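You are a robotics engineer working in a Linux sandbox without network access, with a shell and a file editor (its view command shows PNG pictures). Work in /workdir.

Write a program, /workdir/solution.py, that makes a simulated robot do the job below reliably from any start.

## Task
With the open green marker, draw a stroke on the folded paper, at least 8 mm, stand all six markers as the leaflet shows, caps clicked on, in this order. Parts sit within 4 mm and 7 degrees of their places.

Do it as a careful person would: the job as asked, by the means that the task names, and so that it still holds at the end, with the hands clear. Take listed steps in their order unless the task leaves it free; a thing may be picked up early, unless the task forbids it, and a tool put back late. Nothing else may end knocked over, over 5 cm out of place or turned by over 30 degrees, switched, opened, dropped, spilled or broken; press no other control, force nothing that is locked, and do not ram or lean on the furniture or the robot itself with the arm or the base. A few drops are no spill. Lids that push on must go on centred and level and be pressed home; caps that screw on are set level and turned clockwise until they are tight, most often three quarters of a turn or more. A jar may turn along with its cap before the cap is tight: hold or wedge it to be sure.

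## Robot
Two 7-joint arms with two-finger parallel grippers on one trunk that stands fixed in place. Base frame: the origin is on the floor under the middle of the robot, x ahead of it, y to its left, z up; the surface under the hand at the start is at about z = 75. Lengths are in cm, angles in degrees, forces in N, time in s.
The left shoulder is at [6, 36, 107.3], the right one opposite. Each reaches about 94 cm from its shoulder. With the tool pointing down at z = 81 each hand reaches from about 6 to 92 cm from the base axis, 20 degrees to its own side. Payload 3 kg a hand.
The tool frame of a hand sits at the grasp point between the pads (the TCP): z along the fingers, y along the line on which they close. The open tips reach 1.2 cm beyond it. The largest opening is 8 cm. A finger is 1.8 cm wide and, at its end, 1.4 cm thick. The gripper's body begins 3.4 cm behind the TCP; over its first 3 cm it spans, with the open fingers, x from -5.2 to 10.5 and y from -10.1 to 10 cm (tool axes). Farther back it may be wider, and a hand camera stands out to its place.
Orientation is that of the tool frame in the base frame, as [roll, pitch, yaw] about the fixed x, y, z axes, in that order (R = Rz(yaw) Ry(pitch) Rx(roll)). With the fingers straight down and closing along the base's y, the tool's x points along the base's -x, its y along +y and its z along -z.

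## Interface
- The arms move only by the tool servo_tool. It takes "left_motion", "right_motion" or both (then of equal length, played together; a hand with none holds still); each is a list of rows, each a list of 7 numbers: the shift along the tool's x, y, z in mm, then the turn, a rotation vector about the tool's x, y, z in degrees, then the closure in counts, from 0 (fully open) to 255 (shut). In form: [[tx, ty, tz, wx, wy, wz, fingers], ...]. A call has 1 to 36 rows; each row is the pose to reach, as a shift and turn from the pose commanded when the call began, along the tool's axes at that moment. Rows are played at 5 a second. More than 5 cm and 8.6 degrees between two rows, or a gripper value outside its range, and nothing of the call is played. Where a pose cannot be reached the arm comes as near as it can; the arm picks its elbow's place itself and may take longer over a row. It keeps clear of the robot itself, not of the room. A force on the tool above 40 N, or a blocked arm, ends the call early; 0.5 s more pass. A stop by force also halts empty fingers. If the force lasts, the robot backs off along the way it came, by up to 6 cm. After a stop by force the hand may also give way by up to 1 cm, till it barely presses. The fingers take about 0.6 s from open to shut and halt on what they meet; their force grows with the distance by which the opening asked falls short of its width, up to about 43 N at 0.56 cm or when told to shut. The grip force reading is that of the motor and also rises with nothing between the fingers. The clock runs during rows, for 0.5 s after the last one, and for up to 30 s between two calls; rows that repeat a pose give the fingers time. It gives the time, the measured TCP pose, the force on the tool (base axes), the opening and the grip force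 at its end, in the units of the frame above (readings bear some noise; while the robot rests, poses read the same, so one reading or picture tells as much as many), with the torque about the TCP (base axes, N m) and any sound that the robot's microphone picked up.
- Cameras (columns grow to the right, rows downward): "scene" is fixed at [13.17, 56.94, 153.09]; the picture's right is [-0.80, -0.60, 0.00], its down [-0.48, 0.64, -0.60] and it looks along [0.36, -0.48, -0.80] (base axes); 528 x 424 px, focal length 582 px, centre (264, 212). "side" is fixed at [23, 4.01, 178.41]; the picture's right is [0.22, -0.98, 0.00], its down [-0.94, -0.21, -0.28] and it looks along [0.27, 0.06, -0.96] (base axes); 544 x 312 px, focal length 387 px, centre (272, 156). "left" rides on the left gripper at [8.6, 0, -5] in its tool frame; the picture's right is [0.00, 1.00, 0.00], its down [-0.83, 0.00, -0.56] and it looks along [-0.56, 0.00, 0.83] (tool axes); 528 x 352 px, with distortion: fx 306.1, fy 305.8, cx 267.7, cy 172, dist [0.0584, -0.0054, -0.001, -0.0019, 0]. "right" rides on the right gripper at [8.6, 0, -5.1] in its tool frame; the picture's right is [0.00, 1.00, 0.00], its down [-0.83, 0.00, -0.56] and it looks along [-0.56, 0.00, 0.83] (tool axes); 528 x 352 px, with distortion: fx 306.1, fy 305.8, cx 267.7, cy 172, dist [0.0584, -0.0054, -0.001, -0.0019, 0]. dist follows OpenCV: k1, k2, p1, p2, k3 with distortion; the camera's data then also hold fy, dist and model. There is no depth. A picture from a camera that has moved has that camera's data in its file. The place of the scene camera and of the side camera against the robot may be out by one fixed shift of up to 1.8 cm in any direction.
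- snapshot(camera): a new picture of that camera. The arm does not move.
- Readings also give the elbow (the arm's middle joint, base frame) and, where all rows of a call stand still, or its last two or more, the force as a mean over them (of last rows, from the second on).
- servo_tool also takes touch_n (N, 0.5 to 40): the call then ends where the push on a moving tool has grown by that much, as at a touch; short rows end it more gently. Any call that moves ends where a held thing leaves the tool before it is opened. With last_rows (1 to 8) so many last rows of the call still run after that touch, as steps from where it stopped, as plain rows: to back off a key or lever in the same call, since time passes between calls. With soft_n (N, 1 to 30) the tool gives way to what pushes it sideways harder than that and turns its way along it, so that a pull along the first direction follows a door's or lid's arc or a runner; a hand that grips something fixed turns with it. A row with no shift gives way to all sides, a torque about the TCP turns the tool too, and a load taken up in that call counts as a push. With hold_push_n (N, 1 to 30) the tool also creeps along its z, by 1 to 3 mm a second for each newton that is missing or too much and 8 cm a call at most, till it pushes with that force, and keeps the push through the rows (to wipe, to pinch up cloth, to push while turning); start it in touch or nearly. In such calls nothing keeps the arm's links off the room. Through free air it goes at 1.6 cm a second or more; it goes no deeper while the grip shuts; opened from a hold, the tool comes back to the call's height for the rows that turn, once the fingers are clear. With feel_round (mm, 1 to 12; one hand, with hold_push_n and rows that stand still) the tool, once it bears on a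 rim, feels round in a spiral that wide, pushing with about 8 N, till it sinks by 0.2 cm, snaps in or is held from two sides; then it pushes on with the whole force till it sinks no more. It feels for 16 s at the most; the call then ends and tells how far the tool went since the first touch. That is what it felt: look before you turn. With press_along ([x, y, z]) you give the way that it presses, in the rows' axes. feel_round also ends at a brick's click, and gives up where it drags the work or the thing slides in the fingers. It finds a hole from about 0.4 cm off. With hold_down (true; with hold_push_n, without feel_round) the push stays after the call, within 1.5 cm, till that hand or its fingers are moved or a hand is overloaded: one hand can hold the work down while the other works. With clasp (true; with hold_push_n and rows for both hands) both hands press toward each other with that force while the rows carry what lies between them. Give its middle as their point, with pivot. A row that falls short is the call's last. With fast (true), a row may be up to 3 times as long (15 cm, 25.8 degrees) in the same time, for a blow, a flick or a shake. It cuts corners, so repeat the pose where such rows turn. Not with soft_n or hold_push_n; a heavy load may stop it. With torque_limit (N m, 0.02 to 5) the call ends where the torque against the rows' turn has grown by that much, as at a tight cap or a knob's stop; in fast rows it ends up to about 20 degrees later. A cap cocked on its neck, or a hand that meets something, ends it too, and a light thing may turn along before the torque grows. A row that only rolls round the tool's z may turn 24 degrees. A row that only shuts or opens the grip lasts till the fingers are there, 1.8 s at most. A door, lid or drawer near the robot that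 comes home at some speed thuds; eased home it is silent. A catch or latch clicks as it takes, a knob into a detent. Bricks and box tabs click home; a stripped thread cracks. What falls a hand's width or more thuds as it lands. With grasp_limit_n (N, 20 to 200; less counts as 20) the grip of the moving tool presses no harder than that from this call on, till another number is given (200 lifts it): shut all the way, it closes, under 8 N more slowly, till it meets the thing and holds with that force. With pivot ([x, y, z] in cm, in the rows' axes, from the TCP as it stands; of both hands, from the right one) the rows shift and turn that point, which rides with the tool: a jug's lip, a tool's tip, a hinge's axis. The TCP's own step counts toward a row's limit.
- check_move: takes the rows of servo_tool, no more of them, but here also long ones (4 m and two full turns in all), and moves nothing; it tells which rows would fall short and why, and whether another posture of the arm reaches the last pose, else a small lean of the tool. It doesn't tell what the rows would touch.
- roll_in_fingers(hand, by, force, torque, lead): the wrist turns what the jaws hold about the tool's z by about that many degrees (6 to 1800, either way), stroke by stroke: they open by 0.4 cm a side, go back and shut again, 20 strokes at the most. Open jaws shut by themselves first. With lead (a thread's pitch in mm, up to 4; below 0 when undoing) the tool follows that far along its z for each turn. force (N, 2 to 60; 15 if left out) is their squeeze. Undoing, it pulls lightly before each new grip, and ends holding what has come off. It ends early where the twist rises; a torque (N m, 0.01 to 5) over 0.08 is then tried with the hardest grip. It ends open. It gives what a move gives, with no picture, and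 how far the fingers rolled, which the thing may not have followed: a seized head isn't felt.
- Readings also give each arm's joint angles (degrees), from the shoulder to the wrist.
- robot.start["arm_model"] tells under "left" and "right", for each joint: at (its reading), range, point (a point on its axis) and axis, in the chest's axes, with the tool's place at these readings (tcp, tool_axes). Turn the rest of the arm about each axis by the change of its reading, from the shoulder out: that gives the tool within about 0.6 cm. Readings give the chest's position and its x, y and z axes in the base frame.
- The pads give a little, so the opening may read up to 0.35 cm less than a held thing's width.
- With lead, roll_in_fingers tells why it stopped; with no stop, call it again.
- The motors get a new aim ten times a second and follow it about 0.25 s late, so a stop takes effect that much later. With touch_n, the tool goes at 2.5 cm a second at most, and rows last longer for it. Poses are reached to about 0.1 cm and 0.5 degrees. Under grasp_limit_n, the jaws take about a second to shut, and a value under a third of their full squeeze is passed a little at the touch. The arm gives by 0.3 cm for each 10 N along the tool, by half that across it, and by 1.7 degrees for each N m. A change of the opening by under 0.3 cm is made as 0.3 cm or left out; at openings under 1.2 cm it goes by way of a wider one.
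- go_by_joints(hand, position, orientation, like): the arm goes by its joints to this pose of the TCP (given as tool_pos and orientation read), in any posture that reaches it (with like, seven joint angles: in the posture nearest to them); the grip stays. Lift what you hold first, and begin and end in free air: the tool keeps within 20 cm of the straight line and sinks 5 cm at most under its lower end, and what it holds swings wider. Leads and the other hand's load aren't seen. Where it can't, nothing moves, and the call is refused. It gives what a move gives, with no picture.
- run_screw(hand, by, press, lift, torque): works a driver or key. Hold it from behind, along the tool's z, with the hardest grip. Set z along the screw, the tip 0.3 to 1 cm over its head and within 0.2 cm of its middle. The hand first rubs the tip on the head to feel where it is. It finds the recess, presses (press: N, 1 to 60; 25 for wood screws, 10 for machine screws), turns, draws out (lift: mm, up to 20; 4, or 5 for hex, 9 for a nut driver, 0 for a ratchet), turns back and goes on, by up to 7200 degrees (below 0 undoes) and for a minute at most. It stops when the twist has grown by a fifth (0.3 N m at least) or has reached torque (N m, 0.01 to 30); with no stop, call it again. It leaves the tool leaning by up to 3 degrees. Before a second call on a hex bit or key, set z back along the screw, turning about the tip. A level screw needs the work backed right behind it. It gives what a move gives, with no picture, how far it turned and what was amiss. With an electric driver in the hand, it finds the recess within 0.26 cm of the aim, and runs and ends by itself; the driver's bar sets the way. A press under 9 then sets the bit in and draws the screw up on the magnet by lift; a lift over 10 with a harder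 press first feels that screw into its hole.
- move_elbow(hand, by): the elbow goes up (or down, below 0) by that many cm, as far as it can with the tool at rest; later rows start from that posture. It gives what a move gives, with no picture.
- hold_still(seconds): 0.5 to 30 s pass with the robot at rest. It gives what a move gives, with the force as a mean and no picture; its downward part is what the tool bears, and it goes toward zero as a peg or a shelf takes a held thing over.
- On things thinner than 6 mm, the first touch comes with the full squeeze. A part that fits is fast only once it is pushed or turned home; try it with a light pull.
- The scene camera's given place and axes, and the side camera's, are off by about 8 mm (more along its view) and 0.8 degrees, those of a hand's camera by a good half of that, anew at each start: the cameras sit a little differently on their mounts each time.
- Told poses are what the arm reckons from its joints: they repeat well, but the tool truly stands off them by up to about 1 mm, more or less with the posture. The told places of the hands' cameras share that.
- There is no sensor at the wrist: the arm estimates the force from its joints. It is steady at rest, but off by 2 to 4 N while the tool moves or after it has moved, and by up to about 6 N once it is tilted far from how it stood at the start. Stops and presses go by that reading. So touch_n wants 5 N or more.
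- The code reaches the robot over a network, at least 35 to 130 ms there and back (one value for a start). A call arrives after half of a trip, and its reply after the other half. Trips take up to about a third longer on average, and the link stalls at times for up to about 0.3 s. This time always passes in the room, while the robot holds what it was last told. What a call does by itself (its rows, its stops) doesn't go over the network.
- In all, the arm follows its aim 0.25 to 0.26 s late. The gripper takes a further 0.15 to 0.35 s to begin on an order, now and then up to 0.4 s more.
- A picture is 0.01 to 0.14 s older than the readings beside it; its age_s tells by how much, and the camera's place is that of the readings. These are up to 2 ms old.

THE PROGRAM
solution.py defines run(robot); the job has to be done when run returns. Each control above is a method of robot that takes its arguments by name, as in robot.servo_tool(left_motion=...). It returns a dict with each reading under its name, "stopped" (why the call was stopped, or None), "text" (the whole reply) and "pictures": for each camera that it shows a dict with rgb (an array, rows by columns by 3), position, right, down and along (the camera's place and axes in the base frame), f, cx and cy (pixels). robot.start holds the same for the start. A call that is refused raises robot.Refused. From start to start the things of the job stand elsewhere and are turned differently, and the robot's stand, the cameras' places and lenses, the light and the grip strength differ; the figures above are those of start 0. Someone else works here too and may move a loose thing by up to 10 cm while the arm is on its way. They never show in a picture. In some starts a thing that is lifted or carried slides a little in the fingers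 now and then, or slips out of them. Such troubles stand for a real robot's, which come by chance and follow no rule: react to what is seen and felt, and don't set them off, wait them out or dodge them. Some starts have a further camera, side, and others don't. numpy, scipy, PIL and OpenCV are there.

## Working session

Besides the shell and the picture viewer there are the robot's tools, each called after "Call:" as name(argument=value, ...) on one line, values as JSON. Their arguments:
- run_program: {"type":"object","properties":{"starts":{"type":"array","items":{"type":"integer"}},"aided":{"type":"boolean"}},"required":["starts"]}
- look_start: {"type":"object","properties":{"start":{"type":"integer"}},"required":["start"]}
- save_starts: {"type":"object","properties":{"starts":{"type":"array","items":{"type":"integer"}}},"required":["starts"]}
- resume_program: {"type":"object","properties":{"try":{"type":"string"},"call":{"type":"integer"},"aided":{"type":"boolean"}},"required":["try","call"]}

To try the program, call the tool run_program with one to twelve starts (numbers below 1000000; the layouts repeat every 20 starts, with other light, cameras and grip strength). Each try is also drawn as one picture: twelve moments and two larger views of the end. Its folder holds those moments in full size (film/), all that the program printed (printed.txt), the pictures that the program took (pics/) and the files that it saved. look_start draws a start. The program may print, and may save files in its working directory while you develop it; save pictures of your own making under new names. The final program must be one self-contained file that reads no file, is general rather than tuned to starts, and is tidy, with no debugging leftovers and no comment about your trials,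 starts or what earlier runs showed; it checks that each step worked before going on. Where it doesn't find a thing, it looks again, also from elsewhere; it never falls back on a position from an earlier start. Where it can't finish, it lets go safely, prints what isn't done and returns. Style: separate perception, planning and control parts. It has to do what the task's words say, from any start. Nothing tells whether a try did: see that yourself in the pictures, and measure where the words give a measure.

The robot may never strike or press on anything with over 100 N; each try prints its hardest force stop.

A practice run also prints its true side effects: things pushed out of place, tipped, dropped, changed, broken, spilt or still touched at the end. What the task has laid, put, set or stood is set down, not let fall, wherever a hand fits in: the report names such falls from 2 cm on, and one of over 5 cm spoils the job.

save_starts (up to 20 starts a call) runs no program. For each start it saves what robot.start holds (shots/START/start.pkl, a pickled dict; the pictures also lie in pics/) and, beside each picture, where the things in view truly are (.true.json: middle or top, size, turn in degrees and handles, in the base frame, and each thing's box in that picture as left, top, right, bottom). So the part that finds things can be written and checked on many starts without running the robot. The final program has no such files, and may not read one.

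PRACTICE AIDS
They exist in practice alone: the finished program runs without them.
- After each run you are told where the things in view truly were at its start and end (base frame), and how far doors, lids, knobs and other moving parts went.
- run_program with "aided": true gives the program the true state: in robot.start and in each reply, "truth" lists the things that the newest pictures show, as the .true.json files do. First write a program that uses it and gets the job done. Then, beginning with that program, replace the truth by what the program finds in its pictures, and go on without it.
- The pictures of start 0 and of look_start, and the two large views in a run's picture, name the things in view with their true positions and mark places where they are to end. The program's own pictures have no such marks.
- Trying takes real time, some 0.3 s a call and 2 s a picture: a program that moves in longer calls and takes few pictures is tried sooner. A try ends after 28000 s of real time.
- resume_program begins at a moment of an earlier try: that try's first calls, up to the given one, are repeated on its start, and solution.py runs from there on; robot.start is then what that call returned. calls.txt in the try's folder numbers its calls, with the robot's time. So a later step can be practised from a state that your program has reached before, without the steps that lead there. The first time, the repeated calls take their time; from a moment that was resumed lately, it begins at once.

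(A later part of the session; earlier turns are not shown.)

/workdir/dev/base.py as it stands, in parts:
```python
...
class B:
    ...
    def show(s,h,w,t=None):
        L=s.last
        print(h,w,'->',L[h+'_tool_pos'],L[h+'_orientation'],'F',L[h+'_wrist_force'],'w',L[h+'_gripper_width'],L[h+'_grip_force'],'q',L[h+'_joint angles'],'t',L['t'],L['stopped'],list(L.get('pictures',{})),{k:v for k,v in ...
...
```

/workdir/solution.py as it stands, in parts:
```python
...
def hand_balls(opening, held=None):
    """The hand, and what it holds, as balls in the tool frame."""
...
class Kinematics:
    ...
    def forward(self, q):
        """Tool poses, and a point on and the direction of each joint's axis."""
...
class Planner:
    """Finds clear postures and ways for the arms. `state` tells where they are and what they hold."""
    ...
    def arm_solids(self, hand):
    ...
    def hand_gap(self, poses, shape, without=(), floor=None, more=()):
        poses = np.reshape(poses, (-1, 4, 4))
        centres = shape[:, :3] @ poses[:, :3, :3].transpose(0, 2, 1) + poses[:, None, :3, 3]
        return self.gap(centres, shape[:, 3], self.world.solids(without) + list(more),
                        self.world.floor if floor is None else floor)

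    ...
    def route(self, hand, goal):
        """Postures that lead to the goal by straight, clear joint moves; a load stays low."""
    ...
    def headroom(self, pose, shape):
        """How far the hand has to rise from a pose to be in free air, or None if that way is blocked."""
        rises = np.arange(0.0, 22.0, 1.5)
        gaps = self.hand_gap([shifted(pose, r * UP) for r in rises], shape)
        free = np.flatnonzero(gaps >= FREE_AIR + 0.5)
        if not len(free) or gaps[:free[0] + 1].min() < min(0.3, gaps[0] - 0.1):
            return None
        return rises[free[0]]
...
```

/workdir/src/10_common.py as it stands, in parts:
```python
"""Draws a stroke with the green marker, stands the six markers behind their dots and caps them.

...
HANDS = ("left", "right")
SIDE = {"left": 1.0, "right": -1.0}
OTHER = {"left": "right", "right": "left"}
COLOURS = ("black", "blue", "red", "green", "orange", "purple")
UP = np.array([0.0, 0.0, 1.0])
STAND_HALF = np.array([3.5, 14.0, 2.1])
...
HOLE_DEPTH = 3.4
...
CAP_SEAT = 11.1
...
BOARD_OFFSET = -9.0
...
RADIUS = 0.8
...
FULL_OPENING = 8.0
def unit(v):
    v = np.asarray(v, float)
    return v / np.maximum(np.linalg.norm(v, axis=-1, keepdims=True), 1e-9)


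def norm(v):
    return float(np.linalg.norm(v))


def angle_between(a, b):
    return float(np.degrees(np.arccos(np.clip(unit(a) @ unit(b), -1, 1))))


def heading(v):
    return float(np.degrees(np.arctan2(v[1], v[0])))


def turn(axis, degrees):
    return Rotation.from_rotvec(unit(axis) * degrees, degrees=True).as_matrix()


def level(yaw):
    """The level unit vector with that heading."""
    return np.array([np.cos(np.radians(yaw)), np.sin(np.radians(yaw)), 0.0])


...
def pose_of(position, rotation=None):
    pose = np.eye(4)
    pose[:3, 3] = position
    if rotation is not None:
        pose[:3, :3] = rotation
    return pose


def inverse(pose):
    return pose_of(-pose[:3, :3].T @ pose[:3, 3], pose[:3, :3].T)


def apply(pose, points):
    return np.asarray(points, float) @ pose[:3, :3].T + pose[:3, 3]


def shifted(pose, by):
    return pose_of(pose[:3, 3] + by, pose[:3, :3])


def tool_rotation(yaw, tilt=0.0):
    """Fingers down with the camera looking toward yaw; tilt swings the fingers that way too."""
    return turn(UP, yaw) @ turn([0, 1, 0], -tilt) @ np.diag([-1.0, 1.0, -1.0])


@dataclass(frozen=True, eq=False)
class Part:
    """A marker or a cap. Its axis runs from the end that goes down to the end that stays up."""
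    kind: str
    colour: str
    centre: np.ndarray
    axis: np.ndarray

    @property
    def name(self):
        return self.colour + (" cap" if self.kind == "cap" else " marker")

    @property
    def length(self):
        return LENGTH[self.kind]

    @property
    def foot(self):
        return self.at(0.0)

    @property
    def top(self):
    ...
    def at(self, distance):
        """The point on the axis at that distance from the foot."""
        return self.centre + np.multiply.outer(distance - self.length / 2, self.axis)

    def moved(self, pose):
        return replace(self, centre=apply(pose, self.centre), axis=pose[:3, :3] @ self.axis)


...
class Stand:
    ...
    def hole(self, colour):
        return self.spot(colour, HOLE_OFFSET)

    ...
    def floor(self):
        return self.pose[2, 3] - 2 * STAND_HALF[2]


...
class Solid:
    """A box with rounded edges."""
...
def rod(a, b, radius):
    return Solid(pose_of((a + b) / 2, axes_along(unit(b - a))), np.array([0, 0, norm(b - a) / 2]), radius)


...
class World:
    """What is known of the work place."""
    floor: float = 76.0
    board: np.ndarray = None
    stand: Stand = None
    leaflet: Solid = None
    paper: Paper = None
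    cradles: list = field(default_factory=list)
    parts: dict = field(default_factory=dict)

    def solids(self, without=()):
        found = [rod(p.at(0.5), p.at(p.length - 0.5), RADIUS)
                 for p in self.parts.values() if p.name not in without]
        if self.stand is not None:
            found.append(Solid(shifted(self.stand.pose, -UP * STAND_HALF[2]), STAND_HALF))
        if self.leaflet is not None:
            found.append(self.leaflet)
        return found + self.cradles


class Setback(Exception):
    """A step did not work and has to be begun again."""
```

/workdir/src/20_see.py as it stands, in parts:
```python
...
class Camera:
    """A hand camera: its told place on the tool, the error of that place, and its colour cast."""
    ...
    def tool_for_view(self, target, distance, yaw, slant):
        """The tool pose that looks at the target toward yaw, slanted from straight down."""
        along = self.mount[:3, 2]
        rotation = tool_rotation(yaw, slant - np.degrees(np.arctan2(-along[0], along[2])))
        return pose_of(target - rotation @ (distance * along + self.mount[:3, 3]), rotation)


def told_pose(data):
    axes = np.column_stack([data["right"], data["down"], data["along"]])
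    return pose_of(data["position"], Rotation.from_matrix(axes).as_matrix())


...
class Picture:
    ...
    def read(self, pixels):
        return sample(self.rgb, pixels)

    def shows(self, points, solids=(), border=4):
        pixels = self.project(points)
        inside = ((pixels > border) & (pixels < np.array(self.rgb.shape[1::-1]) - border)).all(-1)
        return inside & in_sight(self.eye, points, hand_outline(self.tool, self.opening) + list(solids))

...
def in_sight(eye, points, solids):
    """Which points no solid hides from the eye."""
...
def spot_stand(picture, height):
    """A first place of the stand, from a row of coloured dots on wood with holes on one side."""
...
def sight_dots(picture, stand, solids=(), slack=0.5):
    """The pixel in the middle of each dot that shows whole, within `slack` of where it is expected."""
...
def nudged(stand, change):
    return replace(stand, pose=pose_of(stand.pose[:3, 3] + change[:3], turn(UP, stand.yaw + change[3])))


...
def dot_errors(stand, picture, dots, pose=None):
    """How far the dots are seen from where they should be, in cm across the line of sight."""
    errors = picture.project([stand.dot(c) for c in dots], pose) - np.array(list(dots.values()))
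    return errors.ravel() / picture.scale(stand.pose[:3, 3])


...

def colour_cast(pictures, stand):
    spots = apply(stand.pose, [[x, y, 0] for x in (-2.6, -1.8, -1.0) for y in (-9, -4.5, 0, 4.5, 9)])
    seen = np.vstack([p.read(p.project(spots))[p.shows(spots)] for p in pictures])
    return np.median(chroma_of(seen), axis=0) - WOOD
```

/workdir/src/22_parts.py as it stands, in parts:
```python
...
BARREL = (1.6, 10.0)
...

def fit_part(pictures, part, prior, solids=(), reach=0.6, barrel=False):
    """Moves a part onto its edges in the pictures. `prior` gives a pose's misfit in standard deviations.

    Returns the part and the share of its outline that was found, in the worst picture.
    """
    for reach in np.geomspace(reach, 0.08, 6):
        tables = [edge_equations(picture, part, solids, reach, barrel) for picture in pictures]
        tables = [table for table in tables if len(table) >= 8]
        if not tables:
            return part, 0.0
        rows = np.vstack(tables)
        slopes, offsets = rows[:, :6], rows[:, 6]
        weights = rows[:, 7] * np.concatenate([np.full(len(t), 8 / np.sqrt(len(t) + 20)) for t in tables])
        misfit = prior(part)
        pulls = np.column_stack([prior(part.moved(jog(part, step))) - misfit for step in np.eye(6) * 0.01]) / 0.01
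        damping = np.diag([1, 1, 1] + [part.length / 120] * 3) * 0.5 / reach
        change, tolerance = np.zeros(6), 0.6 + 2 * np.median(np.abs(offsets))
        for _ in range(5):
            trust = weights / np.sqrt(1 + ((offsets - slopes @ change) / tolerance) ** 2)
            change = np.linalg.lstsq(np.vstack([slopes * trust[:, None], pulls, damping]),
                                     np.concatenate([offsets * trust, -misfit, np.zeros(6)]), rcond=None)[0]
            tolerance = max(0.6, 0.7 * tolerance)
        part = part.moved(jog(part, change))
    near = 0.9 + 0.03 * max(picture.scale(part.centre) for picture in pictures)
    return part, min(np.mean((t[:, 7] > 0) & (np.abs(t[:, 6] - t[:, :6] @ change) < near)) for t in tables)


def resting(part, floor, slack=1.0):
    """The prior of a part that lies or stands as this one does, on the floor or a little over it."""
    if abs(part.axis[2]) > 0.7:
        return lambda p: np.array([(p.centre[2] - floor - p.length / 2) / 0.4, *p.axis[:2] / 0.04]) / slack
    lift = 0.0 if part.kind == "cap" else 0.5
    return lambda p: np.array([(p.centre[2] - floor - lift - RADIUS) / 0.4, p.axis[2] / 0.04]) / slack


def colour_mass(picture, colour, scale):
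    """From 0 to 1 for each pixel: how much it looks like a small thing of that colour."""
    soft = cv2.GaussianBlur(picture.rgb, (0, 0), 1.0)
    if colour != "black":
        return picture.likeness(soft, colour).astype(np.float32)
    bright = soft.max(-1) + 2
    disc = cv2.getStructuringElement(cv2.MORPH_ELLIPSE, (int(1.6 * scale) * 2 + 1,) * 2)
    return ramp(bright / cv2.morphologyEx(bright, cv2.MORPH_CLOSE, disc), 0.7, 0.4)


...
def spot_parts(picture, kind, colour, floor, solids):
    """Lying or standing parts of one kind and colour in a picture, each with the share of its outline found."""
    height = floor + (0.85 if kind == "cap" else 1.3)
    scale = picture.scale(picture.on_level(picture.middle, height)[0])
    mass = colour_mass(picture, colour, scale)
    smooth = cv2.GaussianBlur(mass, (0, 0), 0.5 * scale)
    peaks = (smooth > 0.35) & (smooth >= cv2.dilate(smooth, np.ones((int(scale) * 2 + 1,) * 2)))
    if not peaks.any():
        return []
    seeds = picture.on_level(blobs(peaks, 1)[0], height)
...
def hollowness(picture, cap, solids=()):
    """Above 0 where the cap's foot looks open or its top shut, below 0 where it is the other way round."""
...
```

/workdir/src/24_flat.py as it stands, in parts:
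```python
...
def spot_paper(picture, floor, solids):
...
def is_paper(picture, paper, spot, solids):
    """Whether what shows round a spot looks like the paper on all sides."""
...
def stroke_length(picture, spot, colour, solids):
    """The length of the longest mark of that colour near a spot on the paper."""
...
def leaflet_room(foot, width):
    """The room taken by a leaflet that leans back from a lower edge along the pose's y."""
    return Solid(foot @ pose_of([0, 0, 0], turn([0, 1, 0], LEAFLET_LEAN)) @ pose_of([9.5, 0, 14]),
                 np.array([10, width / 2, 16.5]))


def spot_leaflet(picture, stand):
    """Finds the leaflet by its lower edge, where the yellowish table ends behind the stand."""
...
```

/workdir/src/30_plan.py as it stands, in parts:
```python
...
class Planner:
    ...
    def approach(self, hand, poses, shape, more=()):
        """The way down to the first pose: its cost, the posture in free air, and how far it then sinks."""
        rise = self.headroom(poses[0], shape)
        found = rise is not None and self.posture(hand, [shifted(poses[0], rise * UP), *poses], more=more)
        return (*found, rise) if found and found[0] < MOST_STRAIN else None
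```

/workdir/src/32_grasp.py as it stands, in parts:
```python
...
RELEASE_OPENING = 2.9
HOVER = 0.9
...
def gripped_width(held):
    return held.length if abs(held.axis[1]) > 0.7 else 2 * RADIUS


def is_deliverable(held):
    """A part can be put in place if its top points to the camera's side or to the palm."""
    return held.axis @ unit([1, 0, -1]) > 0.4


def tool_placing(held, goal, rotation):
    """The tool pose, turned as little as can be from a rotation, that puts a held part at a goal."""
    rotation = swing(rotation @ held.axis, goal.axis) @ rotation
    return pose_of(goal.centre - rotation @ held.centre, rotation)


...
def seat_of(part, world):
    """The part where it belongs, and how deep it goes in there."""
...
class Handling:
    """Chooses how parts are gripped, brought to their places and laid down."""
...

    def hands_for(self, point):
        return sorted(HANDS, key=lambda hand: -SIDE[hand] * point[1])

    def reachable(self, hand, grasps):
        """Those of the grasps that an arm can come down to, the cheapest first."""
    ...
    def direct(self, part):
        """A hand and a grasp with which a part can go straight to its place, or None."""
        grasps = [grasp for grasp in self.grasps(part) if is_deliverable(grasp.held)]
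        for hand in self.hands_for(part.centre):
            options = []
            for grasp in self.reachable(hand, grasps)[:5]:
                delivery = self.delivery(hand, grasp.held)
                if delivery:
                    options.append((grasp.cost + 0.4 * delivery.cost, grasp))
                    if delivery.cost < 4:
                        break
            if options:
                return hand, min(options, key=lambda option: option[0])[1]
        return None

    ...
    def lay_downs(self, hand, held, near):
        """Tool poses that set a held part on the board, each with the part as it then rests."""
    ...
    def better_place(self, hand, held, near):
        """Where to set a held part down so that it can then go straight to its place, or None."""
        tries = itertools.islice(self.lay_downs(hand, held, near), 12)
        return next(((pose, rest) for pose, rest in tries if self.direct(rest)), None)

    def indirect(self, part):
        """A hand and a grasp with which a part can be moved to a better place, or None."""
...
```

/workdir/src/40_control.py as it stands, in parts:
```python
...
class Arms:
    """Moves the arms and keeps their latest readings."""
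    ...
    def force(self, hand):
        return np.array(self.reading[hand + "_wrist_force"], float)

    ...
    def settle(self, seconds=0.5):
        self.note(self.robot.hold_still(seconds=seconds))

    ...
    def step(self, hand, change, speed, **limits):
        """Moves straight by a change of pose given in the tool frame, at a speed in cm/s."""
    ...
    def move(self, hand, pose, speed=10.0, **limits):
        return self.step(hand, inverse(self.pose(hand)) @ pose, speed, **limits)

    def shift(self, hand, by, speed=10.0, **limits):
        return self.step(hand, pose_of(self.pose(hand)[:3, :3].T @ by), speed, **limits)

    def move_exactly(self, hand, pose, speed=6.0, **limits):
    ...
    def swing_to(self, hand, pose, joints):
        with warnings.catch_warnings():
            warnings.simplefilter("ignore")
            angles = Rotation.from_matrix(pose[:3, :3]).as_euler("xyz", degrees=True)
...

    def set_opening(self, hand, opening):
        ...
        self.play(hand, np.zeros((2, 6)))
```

```bash
cd /workdir && cat >> src/40_control.py <<'E'


class Mover:
    """Takes one hand at a time to a pose by a clear way, while the other waits aside."""
    BUMP = 10.0

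    def __init__(self, arms, planner):
        self.arms = arms
        self.planner = planner
        self.parked = set()

    def go(self, hand, pose, then=()):
        """Goes to a pose in a posture that also suits the following ones. False if there is no way."""
        self.park(OTHER[hand])
        return self.travel(hand, [pose, *then])

    def park(self, hand):
        if hand not in self.parked and self.travel(hand, [pose_of([38, 44 * SIDE[hand], 108], tool_rotation(0))]):
            self.parked.add(hand)

    def travel(self, hand, poses):
        arms, planner = self.arms, self.planner
        way = planner.approach(hand, poses, planner.shape(hand), planner.arm_solids(OTHER[hand]))
        if way is None:
            return False
        _, goal, rise = way
        self.parked.discard(hand)
        self.withdraw(hand)
        stops = planner.route(hand, goal)
        if stops is None:
            arms.shift(hand, 10 * UP)
            stops = planner.route(hand, goal)
        if stops is None:
            return False
        for joints in stops:
            if not arms.swing_to(hand, planner.arms[hand].forward(joints)[0][0], joints):
                raise Setback("the arm was stopped on its way")
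        if rise and not arms.move(hand, poses[0], 6.0):
            raise Setback("the arm was stopped on its way down")
        return True

    def withdraw(self, hand):
        """Brings the hand into free air: straight up, if need be after drawing it back."""
        pose, shape = self.arms.pose(hand), self.planner.shape(hand)
        for back in (0, 3, 6, 10):
            clear = pose @ pose_of([0, 0, -back])
            rise = self.planner.headroom(clear, shape)
            if rise is not None:
                if back:
                    self.arms.move(hand, clear, 5.0)
                if rise:
                    self.arms.shift(hand, rise * UP, 6.0)
                return
E
python3 - <<'E'
s=open('/workdir/src/22_parts.py').read()
s=s.replace('''def colour_mass(''','''def fit_loose(pictures, guess, floor, solids):
    """A loose part from several pictures, whichever way round fits best."""
    starts = [guess, replace(guess, axis=-guess.axis, centre=guess.at(sum(BARREL) - guess.length / 2))]
    if guess.kind == "cap":
        starts = [guess] + [part for part, _ in spot_parts(pictures[0], "cap", guess.colour, floor, solids)[:2]
                            if norm(part.centre - guess.centre) < 2.5]
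    return max((fit_part(pictures, start, resting(start, floor, 2.0), solids) for start in starts), key=lambda f: f[1])


def fit_held(picture, held):
    """The part between the fingers, in the tool frame. It may have slid or turned in the pads' plane."""
    def prior(part):
        now = part.moved(inverse(picture.tool))
        return np.concatenate([(now.centre - held.centre) / [1.5, 0.1, 0.7], (now.axis - held.axis) / [0.3, 0.02, 0.3]])

    best = held, 0.0
    for slide, twist in itertools.product((0, -0.8, 0.8), (0, -12, 12)):
        start = held.moved(picture.tool @ pose_of(slide * held.axis, turn([0, 1, 0], twist)))
        part, share = fit_part([picture], start, prior, reach=0.45, barrel=True)
        if share > best[1] + 0.02:
            best = part.moved(inverse(picture.tool)), share
    return best


def fit_standing(pictures, marker, stand, solids):
    """A marker whose foot is in its hole, where it may lean a little."""
    bottom = stand.hole(marker.colour) - HOLE_DEPTH * UP

    def prior(part):
        return np.concatenate([(part.foot - bottom) / [0.1, 0.1, 0.1], part.axis[:2] / 0.05])
    return fit_part(pictures, marker, prior, solids)


def colour_mass(''')
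s=s.replace("return part, min(np.mean((t[:, 7] > 0) & (np.abs(t[:, 6] - t[:, :6] @ change) < near)) for t in tables)",
"return part, float(np.mean((weights > 0) & (np.abs(offsets - slopes @ change) < near)))").replace("that was found, in the worst picture.","that was found.")
open('/workdir/src/22_parts.py','w').write(s)
s=open('/workdir/src/20_see.py').read()
s=s.replace('''def colour_cast(''','''def refit_stand(picture, stand, solids):
    """The stand as one picture shows it, if it is still about where it was; else None."""
    dots = sight_dots(picture, stand, solids, 0.8)
    if len(dots) < 3:
        return None
    fit = least_squares(lambda x: np.append(dot_errors(nudged(stand, x), picture, dots), x[2:] * [0.3, 0.01]), np.zeros(4))
    return nudged(stand, fit.x) if np.abs(fit.fun).max() < 0.12 else None


def colour_cast(''')
open('/workdir/src/20_see.py','w').write(s)
E
cat > src/45_observe.py <<'E'
# ======================================================================================
# Looking round: brings the cameras to their views and keeps the world up to date
# ======================================================================================

class Observer:
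    FOUND = 0.5

    def __init__(self, robot, mover, world):
        self.robot = robot
        self.mover = mover
        self.arms = mover.arms
        self.world = world
        self.mounts = {hand: [inverse(self.arms.pose(hand)) @ told_pose(robot.start["pictures"][hand])] for hand in HANDS}
        self.cameras = {hand: Camera(self.mounts[hand][0]) for hand in HANDS}
        self.loose = {}

    def snap(self, hand):
        self.arms.settle()
        data = self.robot.snapshot(camera=hand)["pictures"][hand]
        self.mounts[hand].append(inverse(self.arms.pose(hand)) @ told_pose(data))
        mean = np.mean(self.mounts[hand], axis=0)
        self.cameras[hand].mount = pose_of(mean[:3, 3], Rotation.from_matrix(mean[:3, :3]).as_matrix())
        return Picture(data, self.cameras[hand], self.arms.opening(hand))

    def view(self, hand, target, options, solids=()):
        """A picture of the target from the first (distance, yaw, slant) that is free, or None."""
        camera, planner = self.cameras[hand], self.mover.planner
        for option in options:
            pose = camera.tool_for_view(target, *option)
            if (planner.hand_gap(pose, planner.shape(hand))[0] > 0.7
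                    and in_sight((pose @ camera.mount)[:3, 3], target - 0.7 * UP, solids) and self.mover.go(hand, pose)):
                return self.snap(hand)
        return None

    def overview(self, hand, target, distance=36):
        return self.view(hand, target, [(distance, 0, 5), (distance + 5, 0, 18), (distance, 0, -15), (distance, 180, 10)])

    # ---- The stand ----

    def survey(self):
        """Finds the stand and the leaflet, and the true places of both hand cameras."""
        world = self.world
        self.find_stand("left")
        behind = apply(world.stand.pose, [10, 6, -5])
        picture = self.view("left", behind, [(d, world.stand.yaw, slant) for d in (44, 50) for slant in (30, 15)])
        for hand in ("right", "left"):
            world.leaflet = (picture and spot_leaflet(picture, world.stand)
                             or leaflet_room(world.stand.pose @ pose_of([8, 0, -5]), 90))
            if not any(self.calibrate(hand) for _ in range(3)):
                raise Setback("the %s camera could not be calibrated" % hand)
        world.floor = world.stand.floor
        world.board = world.stand.pose @ pose_of([BOARD_OFFSET, 0, -2 * STAND_HALF[2]])

    def find_stand(self, hand):
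        world = self.world
        height = world.floor + 2 * STAND_HALF[2]
        places = [(60, 0), (70, 0), (48, 0), (62, -20), (62, 20)]
        for x, y in ([world.stand.pose[:2, 3]] if world.stand else []) + places:
            picture = self.view(hand, np.array([x, y, height]), [(42, 0, 20), (42, 0, 35)])
            stand = picture and spot_stand(picture, height)
            if stand:
                self.move_stand(stand)
                return picture
        raise Setback("the stand was not found")

    def move_stand(self, stand):
        """Takes a new place of the stand, and with it of all that stands in it."""
        for name, part in self.world.parts.items():
            if name not in self.loose:
                self.world.parts[name] = part.moved(stand.pose @ inverse(self.world.stand.pose))
        self.world.stand = stand

    def calibrate(self, hand):
        camera, pictures = self.cameras[hand], [self.find_stand(hand)]
        stand = self.world.stand
        for distance, yaw, slant in ((26, -110, 20), (25, -60, 35), (24, 0, 45), (22, 0, 10), (25, 50, 25),
                                     (26, 100, 5), (26, 170, -20), (28, 180, -50)):
            options = [(distance + more, stand.yaw + yaw * SIDE[hand], slant) for more in (0, 6)]
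            pictures.append(self.view(hand, apply(stand.pose, [-1, 0, 0]), options))
        pictures = [picture for picture in pictures if picture]
        for slack in (1.8, 0.5):
            sightings = [(picture, sight_dots(picture, stand, slack=slack)) for picture in pictures]
            sightings = [sighting for sighting in sightings if len(sighting[1]) >= 3]
            if len(sightings) < max(4, len(pictures) - 4 * slack):
                return False
            fix, stand, error = calibrate(stand, sightings)
            if error > 0.15 * slack:
                return False
            camera.fix = fix
            camera.cast = colour_cast([picture for picture, _ in sightings], stand)
        self.move_stand(stand)
        return True

    def check_stand(self, picture, solids=()):
        stand = refit_stand(picture, self.world.stand, [part.solid for part in self.world.parts.values()] + list(solids))
        if stand:
            self.move_stand(stand)
        return stand is not None

    # ---- The paper ----

    def find_paper(self):
        world = self.world
        for x, y in ((-7, 0), (-5, 10), (-5, -10), (-14, 0)):
            picture = self.overview("left" if y >= 0 else "right", apply(world.board, [x, y, 0]))
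            world.paper = picture and spot_paper(picture, world.floor, world.solids())
            if world.paper:
                return
        raise Setback("the paper was not found")

    # ---- Markers and caps ----

    def update_loose(self, picture):
        """Notes where the loose parts in a picture lie now."""
        world = self.world
        for name, (kind, colour) in self.loose.items():
            known, solids = world.parts.get(name), world.solids([name])
            if known and (picture.shows(known.spine, solids).mean() < 0.6
                          or fit_part([picture], known, resting(known, world.floor), solids, 0.2)[1] > self.FOUND):
                continue
            found = spot_parts(picture, kind, colour, world.floor, solids)
            if found and found[0][1] > 0.62:
                self.note(found[0][0])

    def note(self, part):
        world = self.world
        if part.kind != "cap" and part.name not in world.cradles:
            raised = part.lowest > world.floor + 0.25
            world.cradles[part.name] = cradle_under(part, world.floor) if raised else []
        world.parts[part.name] = part

    def find(self, name, hint=None):
        """Finds a loose part and measures it from close by."""
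        world = self.world
        places = [apply(world.board, [x, y, 1]) for x, y in
                  ((2, 26), (2, -26), (-2, 0), (14, 0), (-9, 20), (-9, -20), (12, 24), (12, -24), (2, 45), (2, -45))]
        hint = world.parts[name].centre if name in world.parts else hint
        if hint is not None:
            places = [hint] + sorted(places, key=lambda place: norm(place - hint))
        for place in places:
            picture = self.overview(nearer_hand(place), place)
            if picture is None:
                continue
            self.update_loose(picture)
            refuted = []
            for guess, share in spot_parts(picture, *self.loose[name], world.floor, world.solids([name])):
                if share > 0.42 and all(norm(guess.centre - spot) > 2 for spot in refuted):
                    part = self.inspect(guess)
                    if part:
                        return part
                    refuted.append(guess.centre)
        raise Setback("the %s was not found" % name)

    def inspect(self, guess):
        world, hand = self.world, nearer_hand(guess.centre)
        solids, yaw = world.solids([guess.name]), heading(guess.axis)
        self.note(guess)
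        if guess.kind == "cap":
            pictures = [self.view(hand, guess.centre, [(d, a, 5) for d in (16, 21, 28) for a in (0, 90, -90, 180)], solids)]
        else:
            pictures = [self.view(hand, guess.centre + level(yaw + 90) * aside,
                                  [(d, yaw + a, 8) for d in (20, 28) for a in (180, 0, 90)]) for aside in (-7, 7)]
        pictures = [picture for picture in pictures if picture]
        part, share = fit_loose(pictures, guess, world.floor, solids) if pictures else (guess, 0)
        if share < self.FOUND:
            del world.parts[guess.name]
            return None
        if part.kind == "cap":
            part = self.orient_cap(hand, part, pictures, solids)
        world.parts[part.name] = part
        return part

    def orient_cap(self, hand, cap, pictures, solids):
        """Looks at a cap from both ends to tell which is open."""
        self.world.parts[cap.name] = cap
        lying = abs(cap.axis[2]) < 0.7
        for end, about in ((cap.foot, 0), (cap.top, 180)) if lying else ((cap.centre + UP, 0),):
            options = [(distance, heading(cap.axis) * lying + about + aside, slant)
                       for distance, slant in ((12, 56), (12, 47), (14, 40), (20, 38))[2 * (not lying):]
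                       for aside in ((0, 20, -20) if lying else (0, 60, -60))]
            pictures += filter(None, [self.view(hand, end, options, solids)])
        cap, _ = fit_part(pictures, cap, resting(cap, self.world.floor, 0.5), solids, 0.3)
        if sum(hollowness(picture, cap, solids) for picture in pictures) < 0:
            cap = replace(cap, axis=-cap.axis)
        return fit_part(pictures, cap, resting(cap, self.world.floor, 0.5), solids, 0.2)[0]

    def check_hold(self, hand):
        """Measures how the part lies in the fingers now, and returns the picture."""
        picture = self.snap(hand)
        held = self.arms.held[hand]
        if self.arms.opening(hand) < 1.0:
            raise Setback("the %s slipped out of the fingers" % held.name)
        if abs(held.axis[1]) < 0.7:
            held, share = fit_held(picture, held)
            if share > 0.4:
                self.arms.held[hand] = held
        return picture
E
cat > src/50_job.py <<'E'
# ======================================================================================
# The job
# ======================================================================================

class Job:
    TRIES = 5
    TOUCH = 6.0
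    PEN_SLOPE = 38.0
    PEN_FORCE = 2.5
    STROKE = 2.2

    def __init__(self, robot):
        self.troubles = (Setback, robot.Refused)
        self.world = World()
        self.arms = Arms(robot)
        self.planner = Planner(robot.start, self.world, self.arms)
        self.handling = Handling(self.planner)
        self.mover = Mover(self.arms, self.planner)
        self.observer = Observer(robot, self.mover, self.world)
        self.observer.loose = {c + " marker": ("capped" if c == "purple" else "open", c) for c in COLOURS}
        self.observer.loose.update({c + " cap": ("cap", c) for c in COLOURS if c != "purple"})

    # ---- Taking and laying down ----

    def holder(self):
        return next((hand for hand in HANDS if self.arms.held[hand] is not None), None)

    def fetch(self, name):
        """Gets a part into a hand so that it can go to its place, and returns that hand."""
        for _ in range(4):
            hand = self.holder()
            if hand is None:
                part = self.observer.find(name)
                choice = self.handling.direct(part) or self.handling.indirect(part)
                if choice is None:
                    raise Setback("there is no room to grip the %s" % name)
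                hand = choice[0]
                self.take(part, *choice)
            held = self.arms.held[hand]
            if held.name == name and is_deliverable(held) and self.handling.delivery(hand, held):
                return hand
            self.lay_down(hand)
        raise Setback("the %s could not be gripped the right way round" % name)

    def take(self, part, hand, grasp):
        arms, world = self.arms, self.world
        self.mover.withdraw(hand)
        arms.set_opening(hand, grasp.opening)
        if not self.mover.go(hand, shifted(grasp.pose, 4.2 * UP), [grasp.pose]):
            raise Setback("there is no way to the %s" % part.name)
        seen, share = fit_part([self.observer.snap(hand)], part, near_to(part), world.solids([part.name]), 0.4)
        LOG("pre", part.name, seen.centre - part.centre, share)
        if share < 0.3 or norm(seen.centre - part.centre) > 0.4:
            raise Setback("the %s is no longer where it was" % part.name)
        if not arms.move_exactly(hand, grasp.pose, 2.5, touch_n=Mover.BUMP):
            raise Setback("the fingers met something beside the %s" % part.name)
        arms.set_opening(hand, 0)
        arms.settle()
        if abs(arms.opening(hand) + 0.15 - gripped_width(grasp.held)) > 0.45:
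            arms.set_opening(hand, grasp.opening)
            raise Setback("the fingers missed the %s" % part.name)
        arms.held[hand] = between_pads(part.moved(inverse(arms.pose(hand))))
        del world.parts[part.name]
        LOG("gripped", arms.held[hand], arms.opening(hand))
        arms.shift(hand, 2.5 * UP, 3.0)
        self.observer.check_hold(hand)

    def let_go(self, hand, part, opening):
        self.arms.set_opening(hand, opening)
        self.arms.settle()
        self.arms.held[hand] = None
        self.world.parts[part.name] = part

    def clear_out(self, hand):
        self.mover.withdraw(hand)
        if self.arms.held[hand] is None and self.arms.closure[hand] > 0:
            rise = self.planner.headroom(self.arms.pose(hand), hand_balls(FULL_OPENING))
            if rise:
                self.arms.shift(hand, rise * UP)
            self.arms.set_opening(hand, FULL_OPENING)

    def lay_down(self, hand):
        held, near = self.arms.held[hand], self.arms.pose(hand)[:3, 3]
        place = self.handling.better_place(hand, held, near) or next(self.handling.lay_downs(hand, held, near), None)
        if place is None or not self.mover.go(hand, shifted(place[0], 2.0 * UP), [place[0]]):
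            raise Setback("there is no place to lay down the %s" % held.name)
        self.arms.move(hand, place[0], 1.0, touch_n=self.TOUCH)
        self.let_go(hand, place[1], gripped_width(held) + 1.3)
        self.arms.shift(hand, 4 * UP, 4.0)
        self.clear_out(hand)

    # ---- The stroke ----

    def draw(self):
        arms, world = self.arms, self.world
        self.observer.find_paper()
        hand = self.fetch("green marker")
        paper = world.paper
        way = level(heading(paper.pose[:3, 0] * np.sign(paper.pose[0, 0])))
        middle = paper.pose[:3, 3]
        start = middle + way * self.STROKE / 2
        axis = turn(np.cross(UP, way), self.PEN_SLOPE) @ way

        def pen_at(point):
            held = arms.held[hand]
            goal = replace(held, centre=point - axis * held.length / 2, axis=axis)
            return tool_placing(held, goal, tool_rotation(heading(way) + 180))
        if not self.mover.go(hand, pen_at(start + 3 * UP), [pen_at(start)]):
            raise Setback("there is no way to the paper")
        picture = self.observer.check_hold(hand)
        if not is_paper(picture, paper, middle, [arms.held[hand].moved(picture.tool).solid]):
            raise Setback("the paper is no longer where it was")
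        arms.move_exactly(hand, pen_at(start + 0.8 * UP), 2.0, touch_n=self.TOUCH)
        arms.move(hand, pen_at(start + 0.5 * UP), 0.5)
        free = arms.force(hand)[2]
        for k in range(16):
            arms.shift(hand, -0.06 * UP, 0.3)
            LOG("pen", arms.held[hand].moved(arms.pose(hand)).top, arms.force(hand))
            if arms.force(hand)[2] - free > self.PEN_FORCE:
                break
        arms.shift(hand, -self.STROKE * way, 1.0)
        LOG("pen", arms.held[hand].moved(arms.pose(hand)).top, arms.force(hand))
        arms.shift(hand, 1.0 * UP, 2.0)
        arms.move(hand, pen_at(middle + 4 * UP + 6 * way + 3 * np.cross(UP, way)), 5.0)
        picture = self.observer.check_hold(hand)
        length = stroke_length(picture, middle, "green", [arms.held[hand].moved(picture.tool).solid])
        LOG("stroke", length)

    # ---- Markers into the stand ----

    def bring(self, hand):
        delivery = self.handling.delivery(hand, self.arms.held[hand])
        if delivery is None or not self.mover.go(hand, delivery.before, [delivery.over, delivery.seated]):
            raise Setback("there is no way to the stand")
        return self.observer.check_hold(hand)

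    def line_up(self, hand, offset=(0, 0, 0)):
        """Holds the part just over its place, until a look at it asks for no more change."""
        def wanted():
            held = self.arms.held[hand]
            goal, depth = seat_of(held, self.world)
            return shifted(tool_placing(held, goal, self.arms.pose(hand)[:3, :3]), (depth + HOVER) * goal.axis + offset)
        for _ in range(3):
            before = self.arms.held[hand]
            if not self.arms.move_exactly(hand, wanted(), 5.0):
                raise Setback("the arm was stopped over the stand")
            self.observer.check_hold(hand)
            if norm(self.arms.held[hand].foot - before.foot) < 0.1:
                return

    def stand_marker(self, colour):
        arms, world = self.arms, self.world
        hand = self.fetch(colour + " marker")
        picture = self.bring(hand)
        old = world.stand
        if not self.observer.check_stand(picture, [arms.held[hand].moved(picture.tool).solid]):
            LOG("stand not seen")
        LOG("stand", world.stand.hole(colour) - old.hole(colour))
        self.line_up(hand)
        for k in range(14):
            free = arms.shift(hand, -0.4 * UP, 0.5, touch_n=self.TOUCH)
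            LOG("in", arms.held[hand].moved(arms.pose(hand)).foot - world.stand.hole(colour), arms.force(hand), arms.reading["stopped"])
            if not free:
                break
        self.observer.check_hold(hand)
        self.let_go(hand, arms.held[hand].moved(arms.pose(hand)), RELEASE_OPENING)
        del self.observer.loose[colour + " marker"]
        arms.step(hand, pose_of([0, 0, -6]), 4.0)
        self.clear_out(hand)
        self.observer.snap(hand)

    # ---- Caps onto the markers ----

    def put_cap(self, colour):
        arms, world = self.arms, self.world
        name = colour + " marker"
        hand = self.fetch(colour + " cap")
        picture = self.bring(hand)
        LOG("hollow", hollowness(picture, arms.held[hand].moved(picture.tool)))
        marker, share = fit_standing([picture], world.parts[name], world.stand,
                                     world.solids([name]) + [arms.held[hand].moved(picture.tool).solid])
        LOG("standing", marker, marker.top - world.stand.hole(colour), share)
        world.parts[name] = marker
        self.line_up(hand)
        arms.shift(hand, -2.0 * marker.axis, 1.0, touch_n=self.TOUCH)
        for k in range(22):
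            free = arms.shift(hand, -0.12 * marker.axis, 0.5)
            LOG("on", arms.held[hand].moved(arms.pose(hand)).foot - marker.at(CAP_SEAT), arms.force(hand), arms.reading["stopped"], arms.clicks)
            if not free or arms.force(hand)[2] > 28:
                break
        self.observer.check_hold(hand)
        self.let_go(hand, arms.held[hand].moved(arms.pose(hand)), RELEASE_OPENING)
        del self.observer.loose[colour + " cap"]
        arms.step(hand, pose_of([0, 0, -6]), 4.0)
        self.clear_out(hand)
        self.observer.snap(hand)


def run(robot):
    job = Job(robot)
    job.observer.survey()
    job.draw()
    for colour in ("green", "black", "blue"):
        job.stand_marker(colour)
    for colour in ("blue", "green", "black"):
        job.put_cap(colour)
E
python3 - <<'E'
s=open('/workdir/src/10_common.py').read()
s=s.replace('''    @property
    def lowest(self):''','''    @property
    def solid(self):
        return rod(self.at(0.5), self.at(self.length - 0.5), RADIUS)

    @property
    def lowest(self):''')
s=s.replace('''        found = [rod(p.at(0.5), p.at(p.length - 0.5), RADIUS)
                 for p in self.parts.values() if p.name not in without]''','''        found = [part.solid for name, part in self.parts.items() if name not in without]''')
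s=s.replace('cradles: list = field(default_factory=list)','cradles: dict = field(default_factory=dict)').replace('return found + self.cradles','return sum(self.cradles.values(), found)')
s=s.replace('''@dataclass
class World:''','''def cradle_under(marker, floor):
    """The four cheeks between which a marker lies on its cradle."""
    frame = pose_of([*marker.foot[:2], floor], turn(UP, heading(marker.axis)))
    return [Solid(frame @ pose_of([x, y, 0.85]), np.array([0.45, 0.15, 0.85])) for x in (2.5, 9.5) for y in (-1.1, 1.1)]


@dataclass
class World:''')
s=s.replace('''def tool_rotation(''','''def nearer_hand(point):
    return "left" if point[1] >= 0 else "right"


def tool_rotation(''')
open('/workdir/src/10_common.py','w').write(s)
s=open('/workdir/src/22_parts.py').read()
s=s.replace('''def fit_loose(''','''def near_to(part):
    """The prior of a part that may have been pushed along the floor."""
    return lambda p: np.concatenate([(p.centre - part.centre) / [0.5, 0.5, 0.05], (p.axis - part.axis) / [0.1, 0.1, 0.01]])


def fit_loose(''')
open('/workdir/src/22_parts.py','w').write(s)
s=open('/workdir/src/32_grasp.py').read()
s=s.replace('''def is_deliverable(''','''def between_pads(held):
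    """Shutting the fingers brings a part to their middle and squares it to the pads."""
    keep = [0, 1, 0] if abs(held.axis[1]) > 0.7 else [1, 0, 1]
    return replace(held, centre=held.centre * [1, 0, 1], axis=unit(held.axis * keep))


def is_deliverable(''')
s=s.replace('''    def hands_for(self, point):
        return sorted(HANDS, key=lambda hand: -SIDE[hand] * point[1])

''','').replace('in self.hands_for(part.centre):','in (nearer_hand(part.centre), nearer_hand(-part.centre)):')
open('/workdir/src/32_grasp.py','w').write(s)
E
sed -i "s/W.cradles+=.*/W.cradles[p.name]=cradle_under(p,75.9)/" dev/t6.py
cat > dev/hook.py <<'E'
import pickle,traceback,time,sys
np.set_printoptions(precision=2,suppress=True,linewidth=200)
_S=dict(t=0,n=0,truth={},pics=[],f=None,job=None)
def _fmt(a):
    if isinstance(a,Part):return '<%s %s %s>'%(a.name,a.centre,a.axis.round(3).tolist())
    if isinstance(a,(float,np.floating)):return '%.2f'%a
    if isinstance(a,(tuple,list)):return '('+' '.join(map(_fmt,a))+')'
    if isinstance(a,Grasp):return 'G(%s open %.1f cost %.1f)'%(_fmt(a.held),a.opening,a.cost)
    return str(a)
def LOG(*a):
    _S['f'].write('%4d %6.1f p%d '%(_S['n'],_S['t'],len(_S['pics'])-1)+' '.join(map(_fmt,a))+'\n');_S['f'].flush()
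def _true(name):
    for n,t in _S['truth'].items():
        if n.endswith(name):return t
class _R:
    def __init__(s,r):s._r=r;s.start=r.start;s.Refused=r.Refused
    def __getattr__(s,k):
        def call(**kw):
            _S['n']+=1
            try:r=getattr(s._r,k)(**kw)
            except s.Refused as e:LOG('REFUSED',k,e);raise
            _S['t']=r.get('t',_S['t'])
            for t in r.get('truth',[]):t['n']=_S['n'];_S['truth'][t['name']]=t
            extra=[l for l in r['text'].split('\n') if l.strip() and not l.startswith(('left_','right_','t:','chest'))]
            if k!='snapshot' and (r.get('stopped') or extra):LOG('  ..',k,r.get('stopped'),'|'.join(extra)[:260])
            return r
        return call
def _wrap(cls,name,after=None,before=None):
    f=getattr(cls,name)
    def g(self,*a,**k):
        if before:before(self,*a)
        try:r=f(self,*a,**k)
        except Setback as e:
            if not hasattr(e,'seen'):e.seen=1;LOG('SETBACK',name,e)
            raise
        if after:after(self,r,*a)
        return r
    setattr(cls,name,g)
def _snap(self,P,hand):
    _S['pics'].append(dict(n=_S['n'],cam=hand,pic=dict(rgb=P.rgb.astype('uint8'),position=P.told[:3,3],right=P.told[:3,0],down=P.told[:3,1],along=P.told[:3,2],f=P.focal[0],fy=P.focal[1],cx=P.middle[0],cy=P.middle[1],dist=P.lens),
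      opening=P.opening,tool=self.arms.pose(hand),truth={k:v for k,v in _S['truth'].items()},name='/'.join(x.name for x in traceback.extract_stack()[:-2] if x.name not in('g','run','<module>','main','<listcomp>','<genexpr>'))[-60:],
      held=self.arms.held[hand] and dict(vars(self.arms.held[hand])),parts={n:dict(vars(p)) for n,p in self.world.parts.items()},stand=self.world.stand and self.world.stand.pose,floor=self.world.floor))
def _cmp(p):
    t=_true(p.name)
    if not t:return ''
    return 'err %s tilt %.1f/%s yaw %.0f/%s%s'%(p.centre-t['centre'],angle_between(p.axis,UP),t['tilt'],heading(p.axis),t['yaw']+90,'' if _S['n']-t['n']<2 else ' (old)')
_wrap(Observer,'snap',_snap)
_wrap(Observer,'inspect',lambda s,r,g:LOG('inspect',g,'->',r,r and _cmp(r)))
_wrap(Observer,'calibrate',lambda s,r,h:LOG('calibrate',h,r,s.world.stand.pose[:3,3],s.world.stand.yaw,s.cameras[h].fix[:3,3],s.cameras[h].cast))
def _hold(s,r,h):
    p=s.arms.held[h];LOG('hold',p.name,p.centre,'lean %.1f side %.1f'%(np.degrees(np.arctan2(-p.axis[2],p.axis[0])),np.degrees(p.axis[1])),'foot',p.foot,'w',s.arms.opening(h),_cmp(p.moved(r.tool)))
_wrap(Observer,'check_hold',_hold)
for _n in('find','find_paper','find_stand'):_wrap(Observer,_n,None,lambda s,*a,_n=_n:LOG('>',_n,*a))
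for _n in [k for k in vars(Job) if callable(getattr(Job,k)) and k in('take','lay_down','draw','stand_marker','put_cap','press_home','recover','bring','insert','check_caps')]:_wrap(Job,_n,None,lambda s,*a,_n=_n:LOG('>',_n,*a))
_wrap(Job,'__init__',lambda s,r,*a:_S.update(job=s))
def _fn(name,show):
    f=globals()[name]
    def g(*a,**k):
        r=f(*a,**k);LOG('   ',name,show(r));return r
    globals()[name]=g
for _n in('fit_held','fit_loose','fit_standing'):_fn(_n,lambda r:r[1])
for _n in('hollowness','is_paper','stroke_length'):_fn(_n,lambda r:r)
_run=run
def run(robot):
    _S['f']=open('debug.txt','w');t0=time.time()
    for t in robot.start.get('truth',[]):t['n']=0;_S['truth'][t['name']]=t
    try:_run(_R(robot))
    except Exception:LOG(traceback.format_exc());print(traceback.format_exc()[-700:])
    LOG('end real',time.time()-t0)
    pickle.dump(dict(pics=_S['pics'],cams={h:dict(vars(c)) for h,c in _S['job'].observer.cameras.items()}),open('log2.pkl','wb'))
E
cat > dev/build.sh <<'E'
#!/bin/bash
cd /workdir
python3 - "$@" <<'P'
import glob,sys
parts=[open(f).read().strip('\n') for f in sorted(glob.glob('src/*.py'))+sys.argv[1:]]
open('solution.py','w').write('\n\n\n'.join(parts)+'\n')
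P
python3 -c "import ast;ast.parse(open('/workdir/solution.py').read())" && wc -l solution.py
E
chmod +x dev/build.sh; dev/build.sh dev/hook.py; python3 -m pyflakes solution.py 2>&1 | head; python3 -c "import solution"
```

```text
1840 solution.py
python3.13: No module named pyflakes
```

Call:
run_program(starts=[0], aided=true)

```text
start 0: the program ran to its end; ended at 247 s after 173 calls; force stops 0; side effects: none; picture: runs/006_start0/film.png
truly, at the start (base frame, cm): open green marker middle [42.4, 22.0, 77.5], turned -90.0 degrees; folded paper middle [42.0, 1.1, 76.0], its own corners [[35.7, 4.7, 75.9], [35.7, -2.4, 76.1], [48.1, -2.7, 76.1], [48.1, 5.0, 75.9]], 40% lying open; open black marker middle [42.4, 27.5, 77.5], turned -90.0 degrees; open blue marker middle [42.4, -31.0, 77.5], turned -90.0 degrees; open red marker middle [42.4, -25.5, 77.5], turned -90.0 degrees; open orange marker middle [42.4, 33.0, 77.5], turned -90.0 degrees; capped purple marker middle [42.7, -20.0, 77.5], turned -90.0 degrees; loose black cap middle [59.3, -20.7, 76.7], turned 59.0 degrees; loose blue cap middle [60.9, 27.9, 76.7], turned 30.0 degrees; loose red cap middle [59.3, 22.3, 76.7], turned -40.0 degrees; loose green cap middle [57.0, -25.5, 77.6], turned -90.0 degrees; loose orange cap middle [59.2, -28.6, 76.7], turned 79.0 degrees; marker stand middle [58.0, 1.0, 78.0], turned -90.0 degrees; trying board middle [49.0, 1.0, 76.3], turned -90.0 degrees
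truly, at the end (base frame, cm): open green marker middle [58.6, -1.3, 84.0], turned -90.0 degrees; folded paper middle [42.0, 1.1, 76.0], its own corners [[35.6, 4.7, 75.9], [35.7, -2.4, 76.1], [48.1, -2.7, 76.1], [48.0, 5.0, 75.9]], 40% lying open; open black marker middle [42.4, 27.5, 77.5], turned -90.0 degrees; open blue marker middle [42.4, -31.0, 77.5], turned -90.0 degrees; open red marker middle [42.4, -25.5, 77.5], turned -90.0 degrees; open orange marker middle [42.4, 33.0, 77.5], turned -90.0 degrees; capped purple marker middle [42.7, -20.0, 77.5], turned -90.0 degrees; loose black cap middle [59.3, -20.7, 76.7], turned 59.0 degrees; loose blue cap middle [60.9, 27.9, 76.7], turned 30.0 degrees; loose red cap middle [59.3, 22.3, 76.7], turned -40.0 degrees; loose green cap middle [57.0, -25.5, 77.6], turned -90.0 degrees; loose orange cap middle [59.2, -28.6, 76.7], turned 79.0 degrees; trying board middle [49.0, 1.0, 76.3], turned -90.0 degrees; marker stand middle [58.0, 1.0, 78.0], turned -90.0 degrees
self.note(self.robot.go_by_joints(hand=hand, position=pose[:3, 3].tolist(),
                     ~~~~~~~~~~~~~~~~~~~~~~~^^^^^^^^^^^^^^^^^^^^^^^^^^^^^^^^^^^^^^^^^^
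                                             orientation=angles.tolist(), like=joints.tolist()))
                                             ^^^^^^^^^^^^^^^^^^^^^^^^^^^^^^^^^^^^^^^^^^^^^^^^^^
  File "solution.py", line 1790, in call
    try:r=getattr(s._r,k)(**kw)
          ~~~~~~~~~~~~~~~^^^^^^
           ~~~~~~~~~~~~^^
Refused: it found no way there; nothing moved
```

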